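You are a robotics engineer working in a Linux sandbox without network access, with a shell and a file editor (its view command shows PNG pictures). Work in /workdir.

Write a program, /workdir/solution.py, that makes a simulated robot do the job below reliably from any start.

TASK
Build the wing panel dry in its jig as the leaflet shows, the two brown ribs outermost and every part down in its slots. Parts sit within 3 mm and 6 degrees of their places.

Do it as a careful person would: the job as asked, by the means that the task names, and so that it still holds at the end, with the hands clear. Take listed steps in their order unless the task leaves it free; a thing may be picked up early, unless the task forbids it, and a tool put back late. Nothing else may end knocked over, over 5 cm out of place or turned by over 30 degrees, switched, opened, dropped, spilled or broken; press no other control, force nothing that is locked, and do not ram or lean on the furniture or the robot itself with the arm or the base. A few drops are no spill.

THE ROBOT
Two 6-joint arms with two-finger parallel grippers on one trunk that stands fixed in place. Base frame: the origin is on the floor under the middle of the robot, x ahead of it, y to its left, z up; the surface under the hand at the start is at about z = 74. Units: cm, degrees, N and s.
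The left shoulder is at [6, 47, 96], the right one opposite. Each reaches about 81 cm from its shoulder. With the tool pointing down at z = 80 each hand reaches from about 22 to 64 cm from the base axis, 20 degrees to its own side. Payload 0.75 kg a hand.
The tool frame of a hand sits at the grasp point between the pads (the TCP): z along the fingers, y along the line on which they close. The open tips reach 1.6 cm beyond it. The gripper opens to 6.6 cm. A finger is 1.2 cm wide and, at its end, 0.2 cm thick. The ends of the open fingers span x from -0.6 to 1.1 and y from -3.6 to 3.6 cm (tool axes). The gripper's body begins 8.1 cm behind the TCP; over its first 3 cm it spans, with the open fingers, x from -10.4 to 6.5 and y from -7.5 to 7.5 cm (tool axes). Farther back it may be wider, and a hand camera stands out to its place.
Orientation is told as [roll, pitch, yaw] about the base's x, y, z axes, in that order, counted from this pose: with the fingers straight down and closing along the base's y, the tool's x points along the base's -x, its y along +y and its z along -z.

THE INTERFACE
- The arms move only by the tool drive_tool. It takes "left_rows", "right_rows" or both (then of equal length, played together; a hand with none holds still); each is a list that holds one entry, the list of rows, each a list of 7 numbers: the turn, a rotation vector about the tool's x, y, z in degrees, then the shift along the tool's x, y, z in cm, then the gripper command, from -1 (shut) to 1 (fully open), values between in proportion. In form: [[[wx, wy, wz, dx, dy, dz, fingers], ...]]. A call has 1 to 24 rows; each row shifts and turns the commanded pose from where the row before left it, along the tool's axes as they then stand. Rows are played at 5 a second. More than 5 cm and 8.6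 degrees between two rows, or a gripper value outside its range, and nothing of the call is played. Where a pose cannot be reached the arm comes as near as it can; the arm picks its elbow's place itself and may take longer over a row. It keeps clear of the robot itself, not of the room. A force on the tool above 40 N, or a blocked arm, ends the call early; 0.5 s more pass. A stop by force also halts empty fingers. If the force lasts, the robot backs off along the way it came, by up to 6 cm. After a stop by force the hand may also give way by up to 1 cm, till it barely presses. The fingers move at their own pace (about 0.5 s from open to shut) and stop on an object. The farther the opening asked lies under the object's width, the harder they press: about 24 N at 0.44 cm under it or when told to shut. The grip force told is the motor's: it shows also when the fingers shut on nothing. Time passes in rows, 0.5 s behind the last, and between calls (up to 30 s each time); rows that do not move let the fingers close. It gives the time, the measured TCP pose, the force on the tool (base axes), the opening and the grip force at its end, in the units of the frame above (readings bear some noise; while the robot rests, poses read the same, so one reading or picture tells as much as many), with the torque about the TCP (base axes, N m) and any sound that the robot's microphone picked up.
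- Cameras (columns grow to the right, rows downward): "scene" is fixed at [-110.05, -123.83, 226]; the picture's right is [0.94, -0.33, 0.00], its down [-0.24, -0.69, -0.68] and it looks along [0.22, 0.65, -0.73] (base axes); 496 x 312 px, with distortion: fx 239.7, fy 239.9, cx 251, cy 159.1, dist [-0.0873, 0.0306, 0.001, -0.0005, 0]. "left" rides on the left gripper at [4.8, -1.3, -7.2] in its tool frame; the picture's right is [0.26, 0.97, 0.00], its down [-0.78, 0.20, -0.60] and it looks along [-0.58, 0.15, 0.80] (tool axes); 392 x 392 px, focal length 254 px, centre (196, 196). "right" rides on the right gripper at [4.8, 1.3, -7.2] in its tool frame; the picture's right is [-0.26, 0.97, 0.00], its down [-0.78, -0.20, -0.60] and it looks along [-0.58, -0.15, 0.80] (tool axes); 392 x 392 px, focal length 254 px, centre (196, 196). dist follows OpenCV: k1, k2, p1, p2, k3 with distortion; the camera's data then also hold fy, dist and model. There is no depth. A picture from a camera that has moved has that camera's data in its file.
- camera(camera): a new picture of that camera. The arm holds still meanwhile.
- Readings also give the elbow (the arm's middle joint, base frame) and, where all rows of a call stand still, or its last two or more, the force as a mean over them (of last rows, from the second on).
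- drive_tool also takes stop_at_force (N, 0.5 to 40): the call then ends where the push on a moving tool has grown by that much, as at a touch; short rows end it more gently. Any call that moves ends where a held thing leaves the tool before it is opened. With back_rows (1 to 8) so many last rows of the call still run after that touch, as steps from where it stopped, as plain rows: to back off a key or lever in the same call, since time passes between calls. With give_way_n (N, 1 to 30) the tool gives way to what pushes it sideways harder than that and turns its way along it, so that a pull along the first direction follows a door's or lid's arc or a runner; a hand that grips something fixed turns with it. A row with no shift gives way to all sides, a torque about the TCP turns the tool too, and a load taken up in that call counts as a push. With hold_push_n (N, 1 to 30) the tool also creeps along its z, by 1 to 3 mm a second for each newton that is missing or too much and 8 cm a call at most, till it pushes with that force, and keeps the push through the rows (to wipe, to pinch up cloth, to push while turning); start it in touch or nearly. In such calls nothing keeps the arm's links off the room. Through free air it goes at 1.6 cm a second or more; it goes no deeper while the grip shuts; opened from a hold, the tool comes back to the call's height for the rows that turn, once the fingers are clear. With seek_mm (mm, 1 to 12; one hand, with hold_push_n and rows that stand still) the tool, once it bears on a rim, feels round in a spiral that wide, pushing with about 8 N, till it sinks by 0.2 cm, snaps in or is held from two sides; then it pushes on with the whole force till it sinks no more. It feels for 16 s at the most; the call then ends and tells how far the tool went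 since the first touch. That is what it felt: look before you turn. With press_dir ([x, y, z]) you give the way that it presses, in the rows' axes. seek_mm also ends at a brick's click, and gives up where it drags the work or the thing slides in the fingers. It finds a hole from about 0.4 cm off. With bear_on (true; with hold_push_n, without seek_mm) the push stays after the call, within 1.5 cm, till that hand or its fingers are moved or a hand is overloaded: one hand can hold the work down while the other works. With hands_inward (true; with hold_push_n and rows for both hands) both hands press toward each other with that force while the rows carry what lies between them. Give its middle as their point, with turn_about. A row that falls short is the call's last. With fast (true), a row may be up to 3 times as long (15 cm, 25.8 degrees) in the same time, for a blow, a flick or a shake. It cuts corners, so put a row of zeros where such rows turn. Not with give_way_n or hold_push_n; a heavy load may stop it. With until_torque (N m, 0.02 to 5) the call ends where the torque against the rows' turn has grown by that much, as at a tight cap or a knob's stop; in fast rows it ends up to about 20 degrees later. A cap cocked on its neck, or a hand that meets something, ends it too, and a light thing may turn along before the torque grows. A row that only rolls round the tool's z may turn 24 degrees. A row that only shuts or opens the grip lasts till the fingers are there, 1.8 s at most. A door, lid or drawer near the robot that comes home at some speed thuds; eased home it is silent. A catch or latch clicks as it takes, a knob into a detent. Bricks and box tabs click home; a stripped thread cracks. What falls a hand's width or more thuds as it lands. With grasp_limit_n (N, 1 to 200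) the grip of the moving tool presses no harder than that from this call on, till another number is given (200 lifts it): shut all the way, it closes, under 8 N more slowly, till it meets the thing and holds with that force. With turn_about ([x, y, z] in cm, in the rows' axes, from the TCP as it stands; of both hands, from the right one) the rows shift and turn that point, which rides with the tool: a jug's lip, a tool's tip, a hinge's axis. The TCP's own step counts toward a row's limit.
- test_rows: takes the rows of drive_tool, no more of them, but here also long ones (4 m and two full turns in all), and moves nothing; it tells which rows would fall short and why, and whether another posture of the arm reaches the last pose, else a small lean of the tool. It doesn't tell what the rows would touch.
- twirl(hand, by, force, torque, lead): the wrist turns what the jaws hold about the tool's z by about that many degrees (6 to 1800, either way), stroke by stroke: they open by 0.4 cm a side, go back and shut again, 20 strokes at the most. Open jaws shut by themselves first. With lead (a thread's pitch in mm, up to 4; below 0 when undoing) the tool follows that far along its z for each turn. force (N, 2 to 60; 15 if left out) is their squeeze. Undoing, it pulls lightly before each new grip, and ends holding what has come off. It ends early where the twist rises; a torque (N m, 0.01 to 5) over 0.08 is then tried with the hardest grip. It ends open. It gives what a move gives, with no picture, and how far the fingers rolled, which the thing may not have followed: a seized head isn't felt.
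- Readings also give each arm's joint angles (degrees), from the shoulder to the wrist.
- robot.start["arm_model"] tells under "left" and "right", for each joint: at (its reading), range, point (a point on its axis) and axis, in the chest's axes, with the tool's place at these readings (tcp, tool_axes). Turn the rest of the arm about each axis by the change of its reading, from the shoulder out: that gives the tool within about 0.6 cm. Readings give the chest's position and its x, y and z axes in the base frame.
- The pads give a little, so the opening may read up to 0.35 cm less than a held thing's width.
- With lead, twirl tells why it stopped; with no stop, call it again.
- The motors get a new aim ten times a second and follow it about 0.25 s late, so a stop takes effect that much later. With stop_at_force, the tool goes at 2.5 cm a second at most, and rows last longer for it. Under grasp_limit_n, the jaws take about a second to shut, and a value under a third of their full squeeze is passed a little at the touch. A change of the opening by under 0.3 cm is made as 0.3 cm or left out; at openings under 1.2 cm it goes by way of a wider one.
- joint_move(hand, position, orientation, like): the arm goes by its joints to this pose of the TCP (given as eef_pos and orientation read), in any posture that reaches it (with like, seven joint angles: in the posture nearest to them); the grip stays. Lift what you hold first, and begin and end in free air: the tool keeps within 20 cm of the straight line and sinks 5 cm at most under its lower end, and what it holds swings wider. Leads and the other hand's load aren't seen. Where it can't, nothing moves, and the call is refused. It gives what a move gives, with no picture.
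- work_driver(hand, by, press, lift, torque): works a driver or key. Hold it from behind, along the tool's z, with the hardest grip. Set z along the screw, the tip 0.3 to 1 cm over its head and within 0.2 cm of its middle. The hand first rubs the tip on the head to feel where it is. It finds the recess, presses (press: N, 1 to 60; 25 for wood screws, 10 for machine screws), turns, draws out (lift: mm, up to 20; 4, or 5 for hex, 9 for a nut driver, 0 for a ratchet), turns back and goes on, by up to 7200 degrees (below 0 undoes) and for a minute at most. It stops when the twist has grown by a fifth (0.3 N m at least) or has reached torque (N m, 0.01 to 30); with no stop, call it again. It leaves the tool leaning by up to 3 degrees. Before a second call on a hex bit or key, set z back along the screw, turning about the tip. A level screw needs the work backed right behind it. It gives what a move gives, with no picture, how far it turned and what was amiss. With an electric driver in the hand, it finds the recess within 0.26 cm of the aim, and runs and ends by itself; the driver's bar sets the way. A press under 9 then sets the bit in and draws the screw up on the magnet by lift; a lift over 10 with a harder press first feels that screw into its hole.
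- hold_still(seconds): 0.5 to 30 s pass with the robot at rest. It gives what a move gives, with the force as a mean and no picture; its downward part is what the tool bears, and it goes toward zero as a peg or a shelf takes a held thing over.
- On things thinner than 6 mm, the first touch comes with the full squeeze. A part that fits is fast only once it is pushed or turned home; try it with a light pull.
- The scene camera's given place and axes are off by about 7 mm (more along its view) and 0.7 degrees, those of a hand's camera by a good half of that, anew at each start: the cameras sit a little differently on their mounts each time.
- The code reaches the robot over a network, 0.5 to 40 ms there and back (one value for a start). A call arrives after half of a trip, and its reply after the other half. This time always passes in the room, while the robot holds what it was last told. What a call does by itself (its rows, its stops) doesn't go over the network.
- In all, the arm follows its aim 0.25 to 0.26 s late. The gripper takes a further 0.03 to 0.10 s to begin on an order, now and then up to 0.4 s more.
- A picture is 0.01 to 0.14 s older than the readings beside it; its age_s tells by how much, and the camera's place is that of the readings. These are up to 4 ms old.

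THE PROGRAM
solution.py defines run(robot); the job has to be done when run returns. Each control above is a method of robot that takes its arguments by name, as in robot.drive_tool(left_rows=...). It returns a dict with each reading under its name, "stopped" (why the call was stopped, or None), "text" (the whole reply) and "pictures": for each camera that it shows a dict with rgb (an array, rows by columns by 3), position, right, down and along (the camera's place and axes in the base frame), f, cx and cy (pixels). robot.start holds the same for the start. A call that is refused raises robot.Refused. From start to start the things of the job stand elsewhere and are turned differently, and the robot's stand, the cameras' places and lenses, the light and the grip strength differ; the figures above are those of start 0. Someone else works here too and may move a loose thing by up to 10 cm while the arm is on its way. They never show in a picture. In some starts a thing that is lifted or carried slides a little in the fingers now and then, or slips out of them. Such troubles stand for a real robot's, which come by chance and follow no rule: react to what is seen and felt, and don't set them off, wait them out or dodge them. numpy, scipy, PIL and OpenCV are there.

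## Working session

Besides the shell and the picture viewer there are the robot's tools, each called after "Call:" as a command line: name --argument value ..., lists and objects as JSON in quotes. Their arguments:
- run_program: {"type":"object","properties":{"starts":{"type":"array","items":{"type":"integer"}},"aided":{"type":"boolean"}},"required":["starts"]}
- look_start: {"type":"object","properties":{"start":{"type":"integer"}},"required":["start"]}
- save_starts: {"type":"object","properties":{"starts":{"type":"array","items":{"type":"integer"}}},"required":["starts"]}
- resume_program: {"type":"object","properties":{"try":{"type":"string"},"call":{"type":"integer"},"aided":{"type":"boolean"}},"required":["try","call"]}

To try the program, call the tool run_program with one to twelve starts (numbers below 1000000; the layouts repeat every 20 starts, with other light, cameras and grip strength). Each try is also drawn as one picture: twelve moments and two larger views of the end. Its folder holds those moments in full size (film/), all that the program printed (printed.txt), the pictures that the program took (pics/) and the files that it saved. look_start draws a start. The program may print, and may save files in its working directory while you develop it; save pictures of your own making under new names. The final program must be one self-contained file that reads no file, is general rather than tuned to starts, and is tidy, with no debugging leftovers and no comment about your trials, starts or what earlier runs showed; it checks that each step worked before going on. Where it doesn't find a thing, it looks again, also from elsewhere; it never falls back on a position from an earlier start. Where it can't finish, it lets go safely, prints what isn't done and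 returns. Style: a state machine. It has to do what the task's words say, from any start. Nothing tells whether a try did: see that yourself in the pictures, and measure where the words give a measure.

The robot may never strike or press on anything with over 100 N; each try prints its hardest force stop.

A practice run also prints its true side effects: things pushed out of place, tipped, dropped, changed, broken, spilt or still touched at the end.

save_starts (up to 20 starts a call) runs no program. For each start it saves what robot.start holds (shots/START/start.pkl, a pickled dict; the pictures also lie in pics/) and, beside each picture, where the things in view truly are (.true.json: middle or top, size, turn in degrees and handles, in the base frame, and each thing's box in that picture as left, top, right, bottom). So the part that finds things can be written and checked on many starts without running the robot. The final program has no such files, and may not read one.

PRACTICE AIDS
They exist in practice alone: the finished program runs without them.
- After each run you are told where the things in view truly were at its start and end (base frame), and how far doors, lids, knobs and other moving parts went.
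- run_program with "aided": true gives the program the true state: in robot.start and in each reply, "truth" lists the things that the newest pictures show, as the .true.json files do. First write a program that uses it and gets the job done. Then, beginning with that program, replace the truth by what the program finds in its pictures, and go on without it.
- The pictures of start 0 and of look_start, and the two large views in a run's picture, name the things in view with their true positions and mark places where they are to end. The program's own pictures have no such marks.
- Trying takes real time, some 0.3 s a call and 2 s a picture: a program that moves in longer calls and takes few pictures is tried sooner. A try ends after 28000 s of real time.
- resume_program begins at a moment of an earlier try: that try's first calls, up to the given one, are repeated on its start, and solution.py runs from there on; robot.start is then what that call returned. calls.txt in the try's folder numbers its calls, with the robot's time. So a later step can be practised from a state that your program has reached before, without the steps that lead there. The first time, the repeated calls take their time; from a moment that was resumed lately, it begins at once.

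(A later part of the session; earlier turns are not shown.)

```bash
cd /workdir && cat src/10_frames.py src/20_shapes.py
```

```text
"""Builds the wing panel dry in its jig, with two arms and their hand cameras.

The fixed jig serves to calibrate both arms. Every thing is found by matching
its shape against the pictures, and a state machine then carries the parts
into the jig in the leaflet's order. Units: cm, degrees and N.
"""
from collections import namedtuple

import cv2
import numpy as np
from scipy.spatial import cKDTree
from scipy.spatial.transform import Rotation

cv2.setNumThreads(1)
RANDOM = np.random.default_rng(1)
TABLE_Z = 74.0
HANDS = ("right", "left")
SIDE = {"left": 1, "right": -1}


# ---------------------------------------------------------------- frames
# A frame is a 4 x 4 matrix, or a stack of them. A twist is a shift in cm
# followed by a rotation vector in degrees.

def shift(x=0.0, y=0.0, z=0.0):
    origin = np.stack(np.broadcast_arrays(x, y, z), -1)
    frame = np.tile(np.eye(4), origin.shape[:-1] + (1, 1))
    frame[..., :3, 3] = origin
    return frame


def turn(axis, degrees):
    i, j = {"x": (1, 2), "y": (2, 0), "z": (0, 1)}[axis]
    angle = np.radians(degrees)
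    frame = np.tile(np.eye(4), np.shape(angle) + (1, 1))
    frame[..., i, i] = frame[..., j, j] = np.cos(angle)
    frame[..., j, i] = np.sin(angle)
    frame[..., i, j] = -np.sin(angle)
    return frame


def inverse(frame):
    result = frame.copy()
    result[..., :3, :3] = np.swapaxes(frame[..., :3, :3], -1, -2)
    result[..., :3, 3:] = -result[..., :3, :3] @ frame[..., :3, 3:]
    return result


def apply(frame, points):
    points = np.asarray(points, float)
    origin = frame[..., :3, 3] if points.ndim == 1 else frame[..., None, :3, 3]
    return points @ np.swapaxes(frame[..., :3, :3], -1, -2) + origin


def from_twist(twist):
    twist = np.asarray(twist, float)
    frame = shift(twist[..., 0], twist[..., 1], twist[..., 2])
    frame[..., :3, :3] = Rotation.from_rotvec(twist[..., 3:], degrees=True).as_matrix()
    return frame


def twist_between(start, end):
    """The twist, in the axes of start, that leads to end."""
    step = inverse(start) @ end
    rotation = Rotation.from_matrix(step[..., :3, :3]).as_rotvec(degrees=True)
    return np.concatenate([step[..., :3, 3], rotation], -1)


def adjoint(frame):
    """Carries a small twist from a frame's own axes into those of its parent."""
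    matrix = np.zeros(frame.shape[:-2] + (6, 6))
    matrix[..., :3, :3] = matrix[..., 3:, 3:] = frame[..., :3, :3]
    matrix[..., :3, 3:] = np.radians(np.cross(frame[..., :3, 3:], frame[..., :3, :3], axis=-2))
    return matrix


def carried(covariance, matrix):
    return matrix @ covariance @ np.swapaxes(matrix, -1, -2)


def spread(*deviations):
    return np.diag(np.square(deviations))


def norm(vectors):
    return np.linalg.norm(vectors, axis=-1)


def heading(frame):
    return np.degrees(np.arctan2(-frame[0, 1], frame[1, 1]))


# ---------------------------------------------------------------- kinematics

UPPER_ARM, FOREARM, WRIST_TO_TCP = np.hypot(6, 30), 30.0, 19.97
ELBOW_OFFSET = np.degrees(np.arctan2(6, 30))
JOINT_LOW = np.array([-100, -60, 24, -125, 10, -172])
JOINT_HIGH = np.array([120, 68.5, 150, 125, 108, 172])
DOWN = turn("y", 180)
CAMERA_MOUNT = {"left": from_twist([4.8, -1.3, -7.2, -31.18, -23.96, 72.45]),
                "right": from_twist([4.8, 1.3, -7.2, -25.71, -33.38, 100.83])}


def shoulder(hand):
    return shift(6, 47 * SIDE[hand], 96)


def forward(hand, joints):
    """The tool frame that the robot reads at these six joint angles."""
    q = np.moveaxis(np.asarray(joints, float), -1, 0)
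    sign = -SIDE[hand]
    return (shoulder(hand) @ turn("z", sign * q[0])
            @ turn("y", q[1] + ELBOW_OFFSET) @ shift(z=UPPER_ARM)
            @ turn("y", q[2] - ELBOW_OFFSET) @ shift(z=FOREARM)
            @ turn("z", sign * q[3]) @ turn("y", q[4]) @ turn("z", sign * q[5])
            @ shift(z=WRIST_TO_TCP))


def backward(hand, tool):
    """The joint angles for a tool frame; the arm is stretched where it is out of reach."""
    sign = -SIDE[hand]
    wrist = inverse(shoulder(hand)) @ tool @ shift(z=-WRIST_TO_TCP)
    x, y, z = np.moveaxis(wrist[..., :3, 3], -1, 0)
    cosine = (x * x + y * y + z * z - UPPER_ARM ** 2 - FOREARM ** 2) / (2 * UPPER_ARM * FOREARM)
    bend = np.arccos(np.clip(cosine, -1, 1))
    azimuth = np.arctan2(y, x)
    lift = (np.arctan2(np.hypot(x, y), z)
            - np.arctan2(FOREARM * np.sin(bend), UPPER_ARM + FOREARM * np.cos(bend)))
    m = turn("y", -np.degrees(lift + bend)) @ turn("z", -np.degrees(azimuth)) @ wrist
    angles = np.stack([sign * azimuth, lift, bend,
                       sign * np.arctan2(m[..., 1, 2], m[..., 0, 2]),
                       np.arccos(np.clip(m[..., 2, 2], -1, 1)),
                       sign * np.arctan2(m[..., 2, 1], -m[..., 2, 0])], -1)
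    return np.degrees(angles) + [0, -ELBOW_OFFSET, ELBOW_OFFSET, 0, 0, 0]


def joint_room(joints):
    """Degrees left to the nearest joint limit; below zero where a pose is not to be used."""
    return np.minimum(joints - JOINT_LOW, JOINT_HIGH - joints).min(-1)


class Calibration:
    """Where the hands and their cameras truly are, learnt from pictures of the jig.

    Each arm has 18 errors: of the camera's mount, of its joint readings and of
    its shoulder. The last three values are the place of the jig.
    """

    ARM_DEVIATION = [0.3] * 3 + [0.5] * 3 + [0.7] * 3 + [2.5] * 3 + [0.7, 0.4, 0.5] + [0.5] * 3
    SLICE = {"left": slice(0, 18), "right": slice(18, 36)}
    PICTURE_NOISE = spread(0.025, 0.025, 0.025, 0.06, 0.06, 0.06)

    def __init__(self):
        self.prior = spread(*self.ARM_DEVIATION * 2, 10, 10, 10)
        self.forget()

    def forget(self):
        self.covariance = self.prior
        self.expected = np.zeros(39)
        self.values = np.zeros(39)
        self.sightings = []

    def base(self, hand, values):
        mounted = shoulder(hand)
        return mounted @ from_twist(values[self.SLICE[hand]][12:]) @ inverse(mounted)

    def tool(self, hand, joints, values=None):
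        values = self.values if values is None else values
        return self.base(hand, values) @ forward(hand, joints + values[self.SLICE[hand]][6:12])

    def joints(self, hand, tool):
        nominal = inverse(self.base(hand, self.values)) @ tool
        return backward(hand, nominal) - self.values[self.SLICE[hand]][6:12]

    def mount(self, hand, values=None):
        values = self.values if values is None else values
        return CAMERA_MOUNT[hand] @ from_twist(values[self.SLICE[hand]][:6])

    def camera(self, hand, joints, values=None):
        return self.tool(hand, joints, values) @ self.mount(hand, values)

    def jig(self, values=None):
        x, y, yaw = (self.values if values is None else values)[36:]
        return shift(x, y, TABLE_Z) @ turn("z", yaw)

    def guess_jig(self, pose):
        self.values[36:] = self.expected[36:] = pose[0, 3], pose[1, 3], heading(pose)

    def jig_in_camera(self, hand, joints, values=None):
        return inverse(self.camera(hand, joints, values)) @ self.jig(values)

    def jacobian(self, hand, joints):
        """How the jig's frame in a picture moves with each of the values."""
        now = self.jig_in_camera(hand, joints)
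        columns = np.zeros(now.shape[:-2] + (6, 39))
        for k in np.r_[self.SLICE[hand], 36:39]:
            moved = self.jig_in_camera(hand, joints, self.values + 0.01 * np.eye(39)[k])
            columns[..., k] = twist_between(now, moved) / 0.01
        return columns

    def picture_noise(self, hand, joints):
        return carried(self.PICTURE_NOISE, adjoint(inverse(self.jig_in_camera(hand, joints))))

    def doubt(self, hand, joints):
        """The covariance of the jig's frame as this camera should see it."""
        return (carried(self.covariance, self.jacobian(hand, joints))
                + self.picture_noise(hand, joints))

    def learn(self, hand, joints, seen, covariance):
        """Takes in the jig's frame as seen in one picture, and solves for all values anew."""
        weight = np.linalg.inv(covariance + self.picture_noise(hand, joints))
        self.sightings.append((hand, joints, seen, weight, self.jacobian(hand, joints)))
        for patience in (np.inf, 60, 20):
            normal = np.linalg.inv(self.prior)
            pull = normal @ (self.expected - self.values)
            for hand, joints, seen, weight, jacobian in self.sightings:
                miss = twist_between(self.jig_in_camera(hand, joints), seen)
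                trust = 1 / max(1.0, miss @ weight @ miss / patience)
                normal += trust * jacobian.T @ weight @ jacobian
                pull += trust * jacobian.T @ weight @ miss
            self.covariance = np.linalg.inv(normal)
            self.values = self.values + self.covariance @ pull

    def count(self, hand):
        return sum(sighting[0] == hand for sighting in self.sightings)


# ---------------------------------------------------------------- shapes
# A thing's x runs from the wing's nose to its tail, y along the span and z up
# from its underside.

COLOURS = dict(
    table=(119, 98, 69), plate=(178, 187, 186), rail=(140, 148, 147), block=(118, 135, 148),
    mark=(50, 58, 125), label=(190, 168, 50), white=(220, 226, 223), ply=(178, 168, 130),
    burnt=(80, 62, 52), green=(100, 165, 115), lime=(108, 175, 128), foam=(155, 192, 209),
    brown=(100, 74, 54), dark_brown=(64, 52, 46), rack=(66, 72, 76), blue=(56, 80, 132),
    tray=(192, 188, 150), carbon=(52, 54, 55), spruce=(200, 158, 100), grey=(80, 84, 84),
    balsa=(225, 222, 195), finger=(60, 62, 62))
STATIONS = np.arange(-15, 16, 5)
MAIN_X, REAR_X = -4.0, 3.5
PLATE_Z, RAIL_Z = 1.15, 2.15


class Shape:
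    """A body of flat faces, each of one colour."""

    def __init__(self):
        self.vertices, self.faces, self.paints = [], [], []

    def add_face(self, corners, paint):
        self.faces.append(np.array(corners))
        self.paints.append(paint)

    def loft(self, rings, paint, end_paint=None, skinned=False):
        """Joins polygons of equal corner count. If skinned, the outer bands have the end paint."""
        rings = np.array(rings, float)
        area = np.cross(rings[0], np.roll(rings[0], -1, 0)).sum(0)
        if area @ (rings[-1] - rings[0]).mean(0) < 0:
            rings = rings[:, ::-1]
        index = len(self.vertices) + np.arange(rings.size // 3).reshape(rings.shape[:2])
        following = np.roll(index, -1, 1)
        self.vertices += list(rings.reshape(-1, 3))
        for k in range(len(rings) - 1):
            for corners in zip(index[k], following[k], following[k + 1], index[k + 1]):
                self.add_face(corners, end_paint if skinned and k in (0, len(rings) - 2) else paint)
        self.add_face(index[0, ::-1], end_paint or paint)
        self.add_face(index[-1], end_paint or paint)
        return self

    def box(self, xs, ys, zs, paint, chamfer=0.0):
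        (x0, x1), (y0, y1) = sorted(xs), sorted(ys)
        levels = [(zs[0], 0), (zs[1] - chamfer, 0)] + [(zs[1], chamfer)] * (chamfer > 0)
        return self.loft([[(x0 + c, y0 + c, z), (x1 - c, y0 + c, z), (x1 - c, y1 - c, z),
                           (x0 + c, y1 - c, z)] for z, c in levels], paint)

    def bar(self, profile, length, paint, end_paint=None):
        rings = [[(x, y, z) for x, z in profile] for y in (-length / 2, length / 2)]
        return self.loft(rings, paint, end_paint)

    def decal(self, corners, paint):
        index = len(self.vertices) + np.arange(len(corners))
        self.vertices += list(np.array(corners, float))
        self.add_face(index, paint)
        return self

    def patch(self, x, y, z, width, length, paint):
        return self.decal([(x + a * width / 2, y + b * length / 2, z + 0.01)
                           for a, b in ((-1, -1), (1, -1), (1, 1), (-1, 1))], paint)

    def include(self, other, pose):
        first = len(self.vertices)
        self.vertices += list(apply(pose, other.vertices))
        for face, paint in zip(other.faces, other.paints):
            self.add_face(face + first, paint)
        return self

    def finish(self):
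        self.vertices = np.array(self.vertices)
        areas = np.array([np.cross(self.vertices[f], self.vertices[np.roll(f, -1)]).sum(0) / 2
                          for f in self.faces])
        self.areas = norm(areas)
        self.normals = areas / self.areas[:, None]
        self.anchors = np.array([face[0] for face in self.faces])
        self.colours = np.array([COLOURS[paint] for paint in self.paints], np.float32)
        self.low, self.high = self.vertices.min(0), self.vertices.max(0)
        self.centre = (self.low + self.high) / 2
        owners = {}
        for k, face in enumerate(self.faces):
            for pair in zip(face, np.roll(face, -1)):
                owners.setdefault(tuple(sorted(pair)), []).append(k)
        self.edges = np.array(list(owners))
        self.edge_faces = np.array([(faces[0], faces[-1]) for faces in owners.values()])
        self.gentle = ((self.normals[self.edge_faces].prod(1).sum(1) > 0.78)
                       & (np.ptp(self.edge_faces, axis=1) > 0)
                       & (np.ptp(self.colours[self.edge_faces], axis=1) == 0).all(1))
        return self

    def outline(self, step):
        """Points along all edges, about one in each cube of that size."""
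        points = np.concatenate([np.linspace(a, b, int(2 * norm(b - a) / step) + 2)
                                 for a, b in self.vertices[self.edges]])
        points = points[np.argsort(-norm(points - self.centre))]
        return points[np.unique(np.floor((points - self.centre) / step), axis=0,
                                return_index=True)[1]]

    def scatter(self, face, count):
        """Random points on one face."""
        corners = self.vertices[self.faces[face]]
        normal = self.normals[face]
        flat = np.delete(np.arange(3), np.abs(normal).argmax())
        contour = corners[:, flat].astype(np.float32)
        points = RANDOM.uniform(corners.min(0), corners.max(0), (4 * count, 3))
        axis = np.abs(normal).argmax()
        points[:, axis] -= (points - corners[0]) @ normal / normal[axis]
        inside = [cv2.pointPolygonTest(contour, tuple(p), False) >= 0 for p in points[:, flat]]
        return points[inside][:count]


def circle(x, z, radius, corners):
    angles = np.arange(corners) * 2 * np.pi / corners
    return np.c_[x + radius * np.cos(angles), z + radius * np.sin(angles)]


def notch(x, half_width, floor, before, after, chamfer):
    """The corners of a chamfered slot in an edge; the chamfer's sign leads into the material."""
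    wide = half_width + abs(chamfer)
    return [(x - wide, before), (x - half_width, before + chamfer), (x - half_width, floor),
            (x + half_width, floor), (x + half_width, after + chamfer), (x + wide, after)]


def jig_shape():
    shape = Shape().box((-11.05, 11.05), (-19.5, 19.5), (0, PLATE_Z), "plate")
    shape.patch(-10.43, 0, PLATE_Z, 1.27, 4, "white")
    for x in (MAIN_X, REAR_X):
        shape.box((x - 1.08, x + 1.08), (-18.42, 18.42), (PLATE_Z, RAIL_Z), "rail")
        for y in STATIONS:
            shape.patch(x, y, RAIL_Z, 2.16, 0.14, "mark")
        for end in (-1, 1):
            shape.loft([[(x + a, end * b, z) for a, b in (
                (c - 1.08, 16.2 + c), (-0.27 - c, 16.2 + c), (-0.27 - c, 17.53 + c),
                (0.27 + c, 17.53 + c), (0.27 + c, 16.2 + c), (1.08 - c, 16.2 + c),
                (1.08 - c, 18.42 - c), (c - 1.08, 18.42 - c))]
                for z, c in ((RAIL_Z, 0), (3.44, 0), (3.69, 0.25))], "block")
    for end in (-1, 1):
        shape.patch(-0.26, end * 7.5, PLATE_Z, 1.16, 3.55, "label")
        cradle, stop = (end * 11.4, end * 13.6), (end * 15.41, end * 16.61)
        for walls, stop_xs, top in (((-10.14, -9.54, -7.68, -7.07), (-9.35, -7.88), 3.36),
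                                    ((5.08, 5.69, 9.56, 10.16), (5.89, 9.36), 2.86)):
            shape.box(walls[::3], cradle, (PLATE_Z, RAIL_Z), "block")
            shape.box(walls[:2], cradle, (RAIL_Z, top), "block", 0.2)
            shape.box(walls[2:], cradle, (RAIL_Z, top), "block", 0.2)
            shape.box(stop_xs, stop, (PLATE_Z, top), "block", 0.2)
    return shape


def spar_shape(height, floor, edge_paint, face_paint):
    profile = [(17.5, height), (17.5, 0), (-17.5, 0), (-17.5, height)]
    for y in STATIONS:
        profile += notch(y, 0.33, floor, height, height, -0.18)
    rings = [[(x, y, z) for y, z in profile] for x in (-0.25, 0.25)]
    return Shape().loft(rings, edge_paint, face_paint)


def rib_shape(edge_paint, face_paint, layers):
    bottom = ([(-6.65, 0)] + notch(-3.0, 0.28, 1.47, 0, 0, 0.15)
              + notch(4.5, 0.28, 0.96, 0, 0, 0.15) + [(6.65, 0)])
    top = ([(-6.65, 2.31)] + notch(-5.09, 0.52, 1.66, 2.69, 2.9, -0.15)
           + [(-2.7, 3.03), (-1.2, 2.94), (0.3, 2.78)]
           + notch(2.47, 0.33, 1.57, 2.43, 2.28, -0.15) + [(4.8, 1.84), (6.65, 1.31)])
    shape = Shape().loft([[(x, y, z) for x, z in bottom + top[::-1]] for y in layers],
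                         edge_paint, face_paint, len(layers) > 2)
    for side in (-1, 1):
        hole = circle(0, 0, 1, 10)[::-side] * [0.9, 0.58] + [-0.3, 1.38]
        shape.decal(np.insert(hole, 1, 0.31 * side, 1), edge_paint)
    return shape


def servo_shape():
    return (Shape().box((-3.4, 3.4), (-2.1, 2.1), (0, 0.25), "tray")
            .box((-2.59, 0.59), (-0.6, 0.6), (0.25, 0.5), "blue")
            .box((-2.17, 0.17), (-0.6, 0.6), (0.5, 2.41), "blue")
            .box((-1.92, -0.1), (-0.25, 0.25), (2.72, 2.9), "white"))


def rib_holder_shape():
    shape = Shape().box((-6.6, 6.6), (-11.76, 11.76), (0, 0.58), "rack")
    for y in 3.5 * np.arange(-3, 4):
        for end in (-1, 1):
            for side in (-1, 1):
                shape.box((end * 4.86, end * 6.24), (y + side * 0.32, y + side * 0.89),
                          (0.58, 1.44), "rack", 0.15)
    return shape


def spar_holder_shape():
    shape = Shape().box((-3.18, 3.18), (-13.48, 13.48), (0, 0.58), "rack")
    for x in (-2, 2):
        for end in (-1, 1):
            for side in (-1, 1):
                shape.box((x + side * 0.28, x + side * 0.88), (end * 11.49, end * 13.48),
                          (0.58, 1.69), "rack", 0.2)
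    return shape


def strip_holder_shape():
    shape = Shape().box((-9.8, 9.8), (-1.5, 1.5), (0, 0.4), "rack")
    shape.box((-1.5, 1.5), (-9, 9), (0, 0.4), "rack")
    for ys in ((-11, -9), (9, 11)):
        shape.box((-9.8, 9.8), ys, (0, 1.4), "rack")
        for xs in ((7.25, 7.65), (8.75, 9.15)):
            shape.box(xs, ys, (1.4, 2.0), "rack")
    return shape


def table_shape():
    """The table top in the jig's axes, without the stretch behind the jig where the leaflet stands."""
    corners = [(-26, -109), (44, -109), (44, -22), (12, -22), (12, 25), (44, 25), (44, 51), (-26, 51)]
    return Shape().decal([(x, y, -0.01) for x, y in corners], "table")


def finger_shape():
    """The finger on the tool's +y side, with the hand shut."""
    sections = ((1.6, -0.15, 0.87, 0, 0.08), (-3.9, -2.2, 2.15, 0.42, 2.1),
                (-5.2, -2.7, 3.1, 0.52, 2.6), (-7.5, -2.0, 2.3, 0.7, 2.6))
    return Shape().loft([[(x0, y0, z), (x1, y0, z), (x1, y1, z), (x0, y1, z)]
                         for z, x0, x1, y0, y1 in sections], "finger")


def hand_shape():
    """All of the hand behind the fingers: rail, camera, housing and wrist."""
    return (Shape().box((-1.9, 2.1), (-7.6, 7.6), (-10.2, -7.5), "finger")
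            .box((4.3, 6.6), (-2.5, 2.5), (-9.3, -7.0), "finger")
            .bar([(-9.6, -9.1), (-11.2, -12.2), (-7.3, -14.3), (-3.5, -13), (-3.5, -11)],
                 5.4, "finger")
            .box((-3.6, 3.6), (-3.6, 3.6), (-23, -10.2), "finger"))


NOSE_PROFILE = [(0.9, 0), (0.9, 2.29), (0.1, 1.89), (-0.5, 1.43), (-0.82, 1.03), (-0.9, 0.71),
                (-0.8, 0.33), (-0.55, 0.08), (-0.1, 0)]
SHAPES = {kind: shape.finish() for kind, shape in {
    "table": table_shape(),
    "jig": jig_shape(),
    "spar holder": spar_holder_shape(),
    "rib holder": rib_holder_shape(),
    "strip holder": strip_holder_shape(),
    "main spar": spar_shape(2.9, 1.38, "burnt", "ply"),
    "rear spar": spar_shape(1.8, 0.89, "lime", "green"),
    "end rib": rib_shape("dark_brown", "brown", (-0.3, 0.3)),
    "foam rib": rib_shape("foam", "ply", (-0.3, -0.21, 0.21, 0.3)),
    "servo mount": servo_shape(),
    "carbon tube": Shape().bar(circle(0, 0.5, 0.5, 12), 32.6, "carbon"),
    "stringer": Shape().box((-0.3, 0.3), (-16.3, 16.3), (0, 0.8), "spruce"),
    "leading edge": Shape().bar(NOSE_PROFILE, 30.6, "grey"),
    "trailing edge": Shape().bar([(-1.9, 0), (1.9, 0), (1.9, 0.26), (-1.9, 1.28)], 30.6, "balsa"),
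    "finger": finger_shape(),
    "hand": hand_shape(),
}.items()}
FINGER_POINTS = SHAPES["finger"].outline(0.35)
FINGER_POINTS = FINGER_POINTS[(FINGER_POINTS[:, 2] > -2.5) | (np.arange(len(FINGER_POINTS)) % 4 == 0)]
BODY_POINTS = SHAPES["hand"].outline(2.0)


def both_fingers(points, opening):
    points = points + np.multiply.outer(opening, [[0, 0.5, 0]])
    return np.concatenate([points, points * [1, -1, 1]], -2)


def hand_items(tool, opening):
    mirrored = np.diag([1.0, -1, 1, 1])
    return [(SHAPES["hand"], tool), (SHAPES["finger"], tool @ shift(y=opening / 2)),
            (SHAPES["finger"], tool @ mirrored @ shift(y=opening / 2))]
```

```bash
cd /workdir && cat src/40_arms.py src/50_room.py
```

```text
# ---------------------------------------------------------------- arms

FULL_OPENING, TIP = 6.6, 1.6


class Interrupted(Exception):
    """A move did not run to its end."""


def frame_to_reading(tool):
    angles = Rotation.from_matrix((tool @ DOWN)[:3, :3]).as_euler("xyz", degrees=True)
    return tool[:3, 3].round(1).tolist(), angles.round(1).tolist()


def reading_to_frame(position, orientation):
    tool = shift(*position)
    tool[:3, :3] = Rotation.from_euler("xyz", orientation, degrees=True).as_matrix()
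    return tool @ DOWN


def weight_torques(hand, joints):
    """What the arm's own weight asks of each joint, in units of its full stretch."""
    nearby = joints + 0.5 * np.r_[np.eye(6), -np.eye(6)]
    heights = apply(forward(hand, nearby), [[0, 0, -WRIST_TO_TCP], [-1, 0, -11]])[..., 2]
    energy = heights @ [1, 1.2] + 0.8 * UPPER_ARM * np.cos(np.radians(nearby[:, 1] + ELBOW_OFFSET))
    return np.degrees(energy[:6] - energy[6:]) / 100


class Arm:
    """Moves one arm by its joints, and leads each joint by what its load and friction take."""

    SOFTNESS = np.array([0, 0.94, 0.92, 4.8, 2.0, 5.0])
    FRICTION = np.array([0.3, 0.12, 0.2, 0.15, 0.12, 0.3])
    LOAD_FRICTION = np.array([0, 0.48, 0.28, 0, 0, 0])
    STILL = np.array([0.03, 0.06, 0.06, 0.08, 0.08, 0.1])

    def __init__(self, robot, hand, calibration):
        self.robot, self.hand, self.calibration = robot, hand, calibration
        self.trim = np.zeros((2, 6))
        self.opening = FULL_OPENING
        self.read(robot.start)
        self.command, self.in_step = forward(hand, self.joints), False

    @property
    def tool(self):
        return self.calibration.tool(self.hand, self.joints)

    def solve(self, tools):
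        return self.calibration.joints(self.hand, tools)

    def read(self, reply):
        self.joints = backward(self.hand, reading_to_frame(reply[self.hand + "_eef_pos"],
                                                           reply[self.hand + "_orientation"]))
        self.width = reply[self.hand + "_width"]

    def picture(self):
        rgb = self.robot.camera(camera=self.hand)["pictures"][self.hand]["rgb"]
        return Picture(rgb, self.hand, self.joints, self.width, self.calibration)

    def call(self, control, **arguments):
        """Runs a move. Where it ends early, the robot's commanded pose is no longer known."""
        try:
            reply = control(**arguments)
        except self.robot.Refused as refusal:
            raise Interrupted(str(refusal)) from refusal
        self.read(reply)
        if reply["stopped"] or "out of reach" in reply["text"]:
            self.command, self.in_step = forward(self.hand, self.joints), False
            raise Interrupted(reply["stopped"] or "a pose was out of reach")

    def jump(self, joints):
        """Lets the robot find its own way through free air, which also fixes its commanded pose."""
        position, orientation = frame_to_reading(forward(self.hand, joints))
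        self.call(self.robot.joint_move, hand=self.hand, position=position, orientation=orientation,
                  like=np.insert(joints, 2, 0).tolist())
        self.command, self.in_step = reading_to_frame(position, orientation), True

    def send(self, commands):
        """Plays joint commands, one a row. Rows are rounded as the robot takes them."""
        grip = float(np.clip(2 * self.opening / FULL_OPENING - 1, -1, 1))
        for first in range(0, len(commands), 24):
            command, rows = self.command, []
            for tool in forward(self.hand, commands[first:first + 24]):
                step = twist_between(command, tool).round(2)
                command = command @ from_twist(step)
                rows.append([*np.roll(step, 3).tolist(), grip])
            self.call(self.robot.drive_tool, **{self.hand + "_rows": [rows]})
            self.command = command

    def lead(self, joints):
        """How far each command must lie from its joint to turn it backward, and forward."""
        load = weight_torques(self.hand, joints)
        friction = self.FRICTION + self.LOAD_FRICTION * np.abs(load)
        return self.SOFTNESS * load + [-friction, friction] + self.trim

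    def glide(self, goals, touching=False):
        """Goes through these joint angles, one a row. Free moves teach it the friction."""
        commands, at, way = [], self.joints, np.zeros(6)
        for goal in goals:
            moving = np.abs(goal - at) > self.STILL
            way, at = np.where(moving, np.sign(goal - at), way), np.where(moving, goal, at)
            back, forth = self.lead(goal)
            commands.append(np.where(way, goal, at) + (back + forth + way * (forth - back)) / 2)
        self.send(commands)
        if not touching:
            lesson = 0.25 * np.clip(goals[-1] - self.joints, -0.4, 0.4)
            self.trim = np.clip(0.97 * self.trim + lesson * [way < 0, way > 0], -0.6, 0.6)

    def follow(self, path, pace=2.6, touching=False):
        """Follows a dense joint path at up to pace cm a row, starting and ending gently."""
        frames = forward(self.hand, path)
        steps = twist_between(frames[:-1], frames[1:])
        effort = np.max([norm(steps[:, :3]), norm(steps[:, 3:]) / 2.3,
                         np.abs(np.diff(path, axis=0)).max(1) / 3], 0)
        length = np.r_[0, np.cumsum(effort + 1e-6)]
        rows = int(length[-1] / pace) + 2
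        speed = np.minimum(np.minimum(np.arange(rows), np.arange(rows)[::-1]) * 0.35 + 0.3, 1)
        marks = np.cumsum(speed) * length[-1] / speed.sum()
        if speed.sum() * pace < length[-1]:
            speed = np.insert(speed, rows // 2, [1, 1])
            marks = np.cumsum(speed) * length[-1] / speed.sum()
        self.glide(np.stack([np.interp(marks, length, angles) for angles in path.T], 1), touching)

    def line(self, *tools, pace=1.2, touching=False):
        """Moves the tool in straight lines through these frames."""
        frames = [self.tool[None]]
        for tool in tools:
            start = frames[-1][-1]
            frames.append(start @ from_twist(np.linspace(0, 1, 13)[1:, None] * twist_between(start, tool)))
        path = self.solve(np.concatenate(frames))
        if (joint_room(path) < -9).any():
            raise Interrupted("a straight move leaves the arm's reach")
        self.follow(path, pace, touching)

    def miss(self, tool, points):
        """How far points that ride with the tool lie from where they would be at that frame."""
        return apply(self.tool, points) - apply(tool, points)

    def settle(self, tool, points, tolerance, tries=5):
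        """Corrects the tool until the points lie within the tolerance of their places, seen from
        above. The shoulder, which sticks the most, stays as it is if the height allows."""
        for _ in range(tries):
            if norm(self.miss(tool, points) * [1, 1, 0.25]).max() <= tolerance:
                break
            goals = self.solve(shift(z=np.linspace(-0.15, 0.25, 17)) @ tool)
            self.glide([goals[np.abs(goals[:, 1] - self.joints[1]).argmin()]])

    def slack(self):
        """The command at which no joint pushes either way."""
        return self.joints + self.lead(self.joints).mean(0)

    def grip(self, opening):
        slack = self.slack()
        self.send([slack])
        self.opening = opening
        self.send([slack] * 2)


# ---------------------------------------------------------------- free room

class Relief:
    """The height of everything on the table, for keeping clear of it."""

    CELL, CORNER, CELLS = 0.2, np.array([0.0, -100.0]), (500, 950)
    ROBOT_FRONT, ROBOT_TOP = 19.0, 96.0
    LEAFLET_FOOT, LEAFLET_SIDE, LEAFLET_SLOPE, LEAFLET_HEIGHT = 11.0, 30.0, 1.9, 26.4

    def __init__(self, items, jig, clutter):
        self.exact = np.full(self.CELLS, TABLE_Z, np.float32)
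        tops = []
        for shape, pose in items:
            vertices = apply(pose, shape.vertices)
            tops += [vertices[shape.faces[k]] for k in np.flatnonzero(shape.normals @ pose[2, :3] > 0.1)]
        for corners in sorted(tops, key=lambda corners: corners[:, 2].max()):
            cells = (corners[:, 1::-1] - self.CORNER[::-1]) / self.CELL
            cv2.fillPoly(self.exact, [np.round(cells * 16).astype(np.int32)],
                         float(corners[:, 2].max()), 8, 4)
        self.over_table = np.maximum(self.grown(1.6), TABLE_Z + clutter)
        x, y = self.centres()
        local = inverse(jig @ shift(self.LEAFLET_FOOT))
        behind, across = (local[k, 0] * x + local[k, 1] * y + local[k, 3] for k in (0, 1))
        board = np.minimum(behind * self.LEAFLET_SLOPE, self.LEAFLET_HEIGHT) * (np.abs(across) < self.LEAFLET_SIDE)
        self.exact = np.maximum(self.exact, TABLE_Z + board).astype(np.float32)
        self.exact[(x < self.ROBOT_FRONT) & (np.abs(y) < 58)] = self.ROBOT_TOP
        self.near, self.wide = self.grown(0.2), self.grown(0.8)
        self.roomy = np.maximum(self.grown(1.6), self.over_table)

    @classmethod
    def centres(cls):
        return (cls.CORNER[0] + cls.CELL * np.arange(cls.CELLS[0])[:, None],
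                cls.CORNER[1] + cls.CELL * np.arange(cls.CELLS[1]))

    def grown(self, radius):
        size = 2 * round(radius / self.CELL) + 1
        return cv2.dilate(self.exact, cv2.getStructuringElement(cv2.MORPH_ELLIPSE, (size, size)))

    def under(self, heights, points):
        cells = np.round((points[..., :2] - self.CORNER) / self.CELL).astype(int)
        return heights[np.clip(cells[..., 0], 0, self.CELLS[0] - 1),
                       np.clip(cells[..., 1], 0, self.CELLS[1] - 1)]

    def gap(self, heights, frames, points):
        points = apply(frames, points)
        return (points[..., 2] - self.under(heights, points)).min(-1)

    def grasp_gaps(self, tools, openings):
        """The room under a hand at work: as it is, and were its fingers a little off."""
        fingers = both_fingers(FINGER_POINTS, openings)
        body = self.gap(self.wide, tools, BODY_POINTS) - 0.5
        return np.minimum(body, [self.gap(heights, tools, fingers) for heights in (self.exact, self.near)])

    def travel_gap(self, tools, points):
        return self.gap(self.roomy, tools, points)

    def is_free(self, tools, points):
        """Whether a way keeps clear of everything. It may start and end close to something, but
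        being close to the leaflet or the trunk does not let it come closer to the table."""
        share = np.linspace(0, 1, len(tools))
        for heights in (self.over_table, self.roomy):
            gaps = self.gap(heights, tools, points)
            first, last = (gap - 0.1 + (8 - 3 * min(gap, 0)) * share for gap in gaps[[0, -1]])
            if (gaps < np.minimum(np.minimum(first, last[::-1]), 1.5)).any():
                return False
        return True


def hand_points(opening):
    return np.r_[both_fingers(FINGER_POINTS[::4], opening), BODY_POINTS]


def arm_points(arm, joints):
    """Points on the hand and along the forearm."""
    tool = arm.calibration.tool(arm.hand, joints)
    elbow = apply(shoulder(arm.hand) @ turn("z", -SIDE[arm.hand] * joints[0])
                  @ turn("y", joints[1] + ELBOW_OFFSET), [0, 0, UPPER_ARM])
    return np.r_[apply(tool, hand_points(arm.opening)),
                 np.linspace(apply(tool, [0, 0, -WRIST_TO_TCP]), elbow, 10)]


def distance_to(obstacle, tools, points):
    """The least distance from points that ride with each tool frame to the obstacle's points."""
    return cKDTree(obstacle).query(apply(tools, points), distance_upper_bound=20)[0].min(-1)


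def detours(arm, start, goal, share):
    """Tool frames along ever wider ways between two sets of joint angles. The wrist rises and
    draws in on the way; with a dwell it does so before it sets out."""
    usual = [(0, 0, 0), (3, 0, 0), (3, 4, 0), (7, 2, 0), (7, 9, 0), (5, 0, 0.1), (13, 5, 0), (13, 14, 0)]
    for lift, pull, dwell in [*usual, *RANDOM.uniform((2, -7, 0), (24, 22, 0.3), (60, 3))]:
        progress = np.clip((share - dwell) / (1 - 2 * dwell), 0, 1)
        direct = arm.calibration.tool(arm.hand, start + progress[:, None] * (goal - start))
        wrists = apply(direct, [0, 0, -WRIST_TO_TCP])
        inward = (shoulder(arm.hand)[:3, 3] - wrists) * [1, 1, 0]
        wrists += np.sin(np.pi * share)[:, None] ** 0.6 * (pull * inward / norm(inward)[:, None]
                                                           + [0, 0, lift])
        swing = heading(direct[-1]) - heading(direct[0])
        rest = twist_between(direct[0], turn("z", -swing) @ direct[-1]) * [0, 0, 0, 1, 1, 1]
        level = [turn("z", progress * angle) @ direct[0] @ from_twist(progress[:, None] * rest)
                 for angle in (swing - 360 * np.sign(swing), swing)]
        for tools in (*level, direct):
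            tools[:, :3, 3] = wrists
            yield tools @ shift(z=WRIST_TO_TCP)


def route(arm, start, goal, relief, points, obstacle):
    """A dense joint path that keeps the points, which ride with the tool, clear of everything."""
    share, ends = np.linspace(0, 1, 61), arm.calibration.tool(arm.hand, np.array([start, goal]))
    room = min(0, joint_room(start), joint_room(goal)) - 2
    apart = min(5, distance_to(obstacle, ends, points).min() - 0.5)
    for tools in detours(arm, start, goal, share):
        path = arm.solve(tools)
        if (joint_room(path).min() > room and np.abs(np.diff(path, axis=0)).max() < 15
                and relief.is_free(tools, points) and distance_to(obstacle, tools, points).min() > apart):
            return path
    return None


def viewpoints(arm, points, distances, relief, obstacle, count=4000):
    """Random joint angles that aim the hand's camera at the points, and how well each shows
    each point: not at all, or the better the nearer and steeper."""
    uniform = RANDOM.uniform
    mount = arm.calibration.mount(arm.hand)
    tools = (turn("z", uniform(-180, 180, count)) @ turn("y", 55 * uniform(0, 1, count) ** 0.6)
             @ turn("z", uniform(-180, 180, count)) @ DOWN)
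    ray = np.c_[uniform(-0.2, 0.2, count), uniform(-0.5, 0.1, count), np.ones(count)]
    aim = apply(mount, ray * (uniform(*distances, count) / norm(ray))[:, None])
    share = uniform(0, 1, (count, 1)) ** 0.5
    targets = share * RANDOM.choice(points, count) + (1 - share) * points.mean(0)
    tools[:, :3, 3] = targets - np.einsum("nij,nj->ni", tools[:, :3, :3], aim)
    joints = arm.solve(tools)
    usable = (joint_room(joints) > 4) & (np.abs(joints[:, 3]) < 80)
    usable[usable] = relief.travel_gap(tools[usable], hand_points(FULL_OPENING)) > 1.5
    usable[usable] = distance_to(obstacle, tools[usable], hand_points(FULL_OPENING)) > 7
    cameras = tools[usable] @ mount
    seen = apply(inverse(cameras), points)
    pixels = np.round(project(seen)).astype(int)
    x, y = np.moveaxis(np.clip(pixels, 0, SIZE - 1), -1, 0)
    shown = (np.abs(pixels - MIDDLE) < MIDDLE - 10).all(-1) & ~finger_mask(mount, FULL_OPENING, 8)[y, x]
    rays = (cameras[:, None, :3, 3] - points) / norm(seen)[..., None]
    sight = points[:, None] + rays[:, :, None] * np.arange(2.5, 20, 3)[:, None]
    shown &= cKDTree(obstacle).query(sight, distance_upper_bound=2)[0].min(-1) > 1.9
    steepness = (cameras[:, 2, 3:] - points[:, 2]) / norm(seen)
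    return joints[usable], (shown * np.minimum(1, steepness / 0.75) ** 2
                            * np.minimum(1, np.mean(distances) / norm(seen)) ** 2)
```

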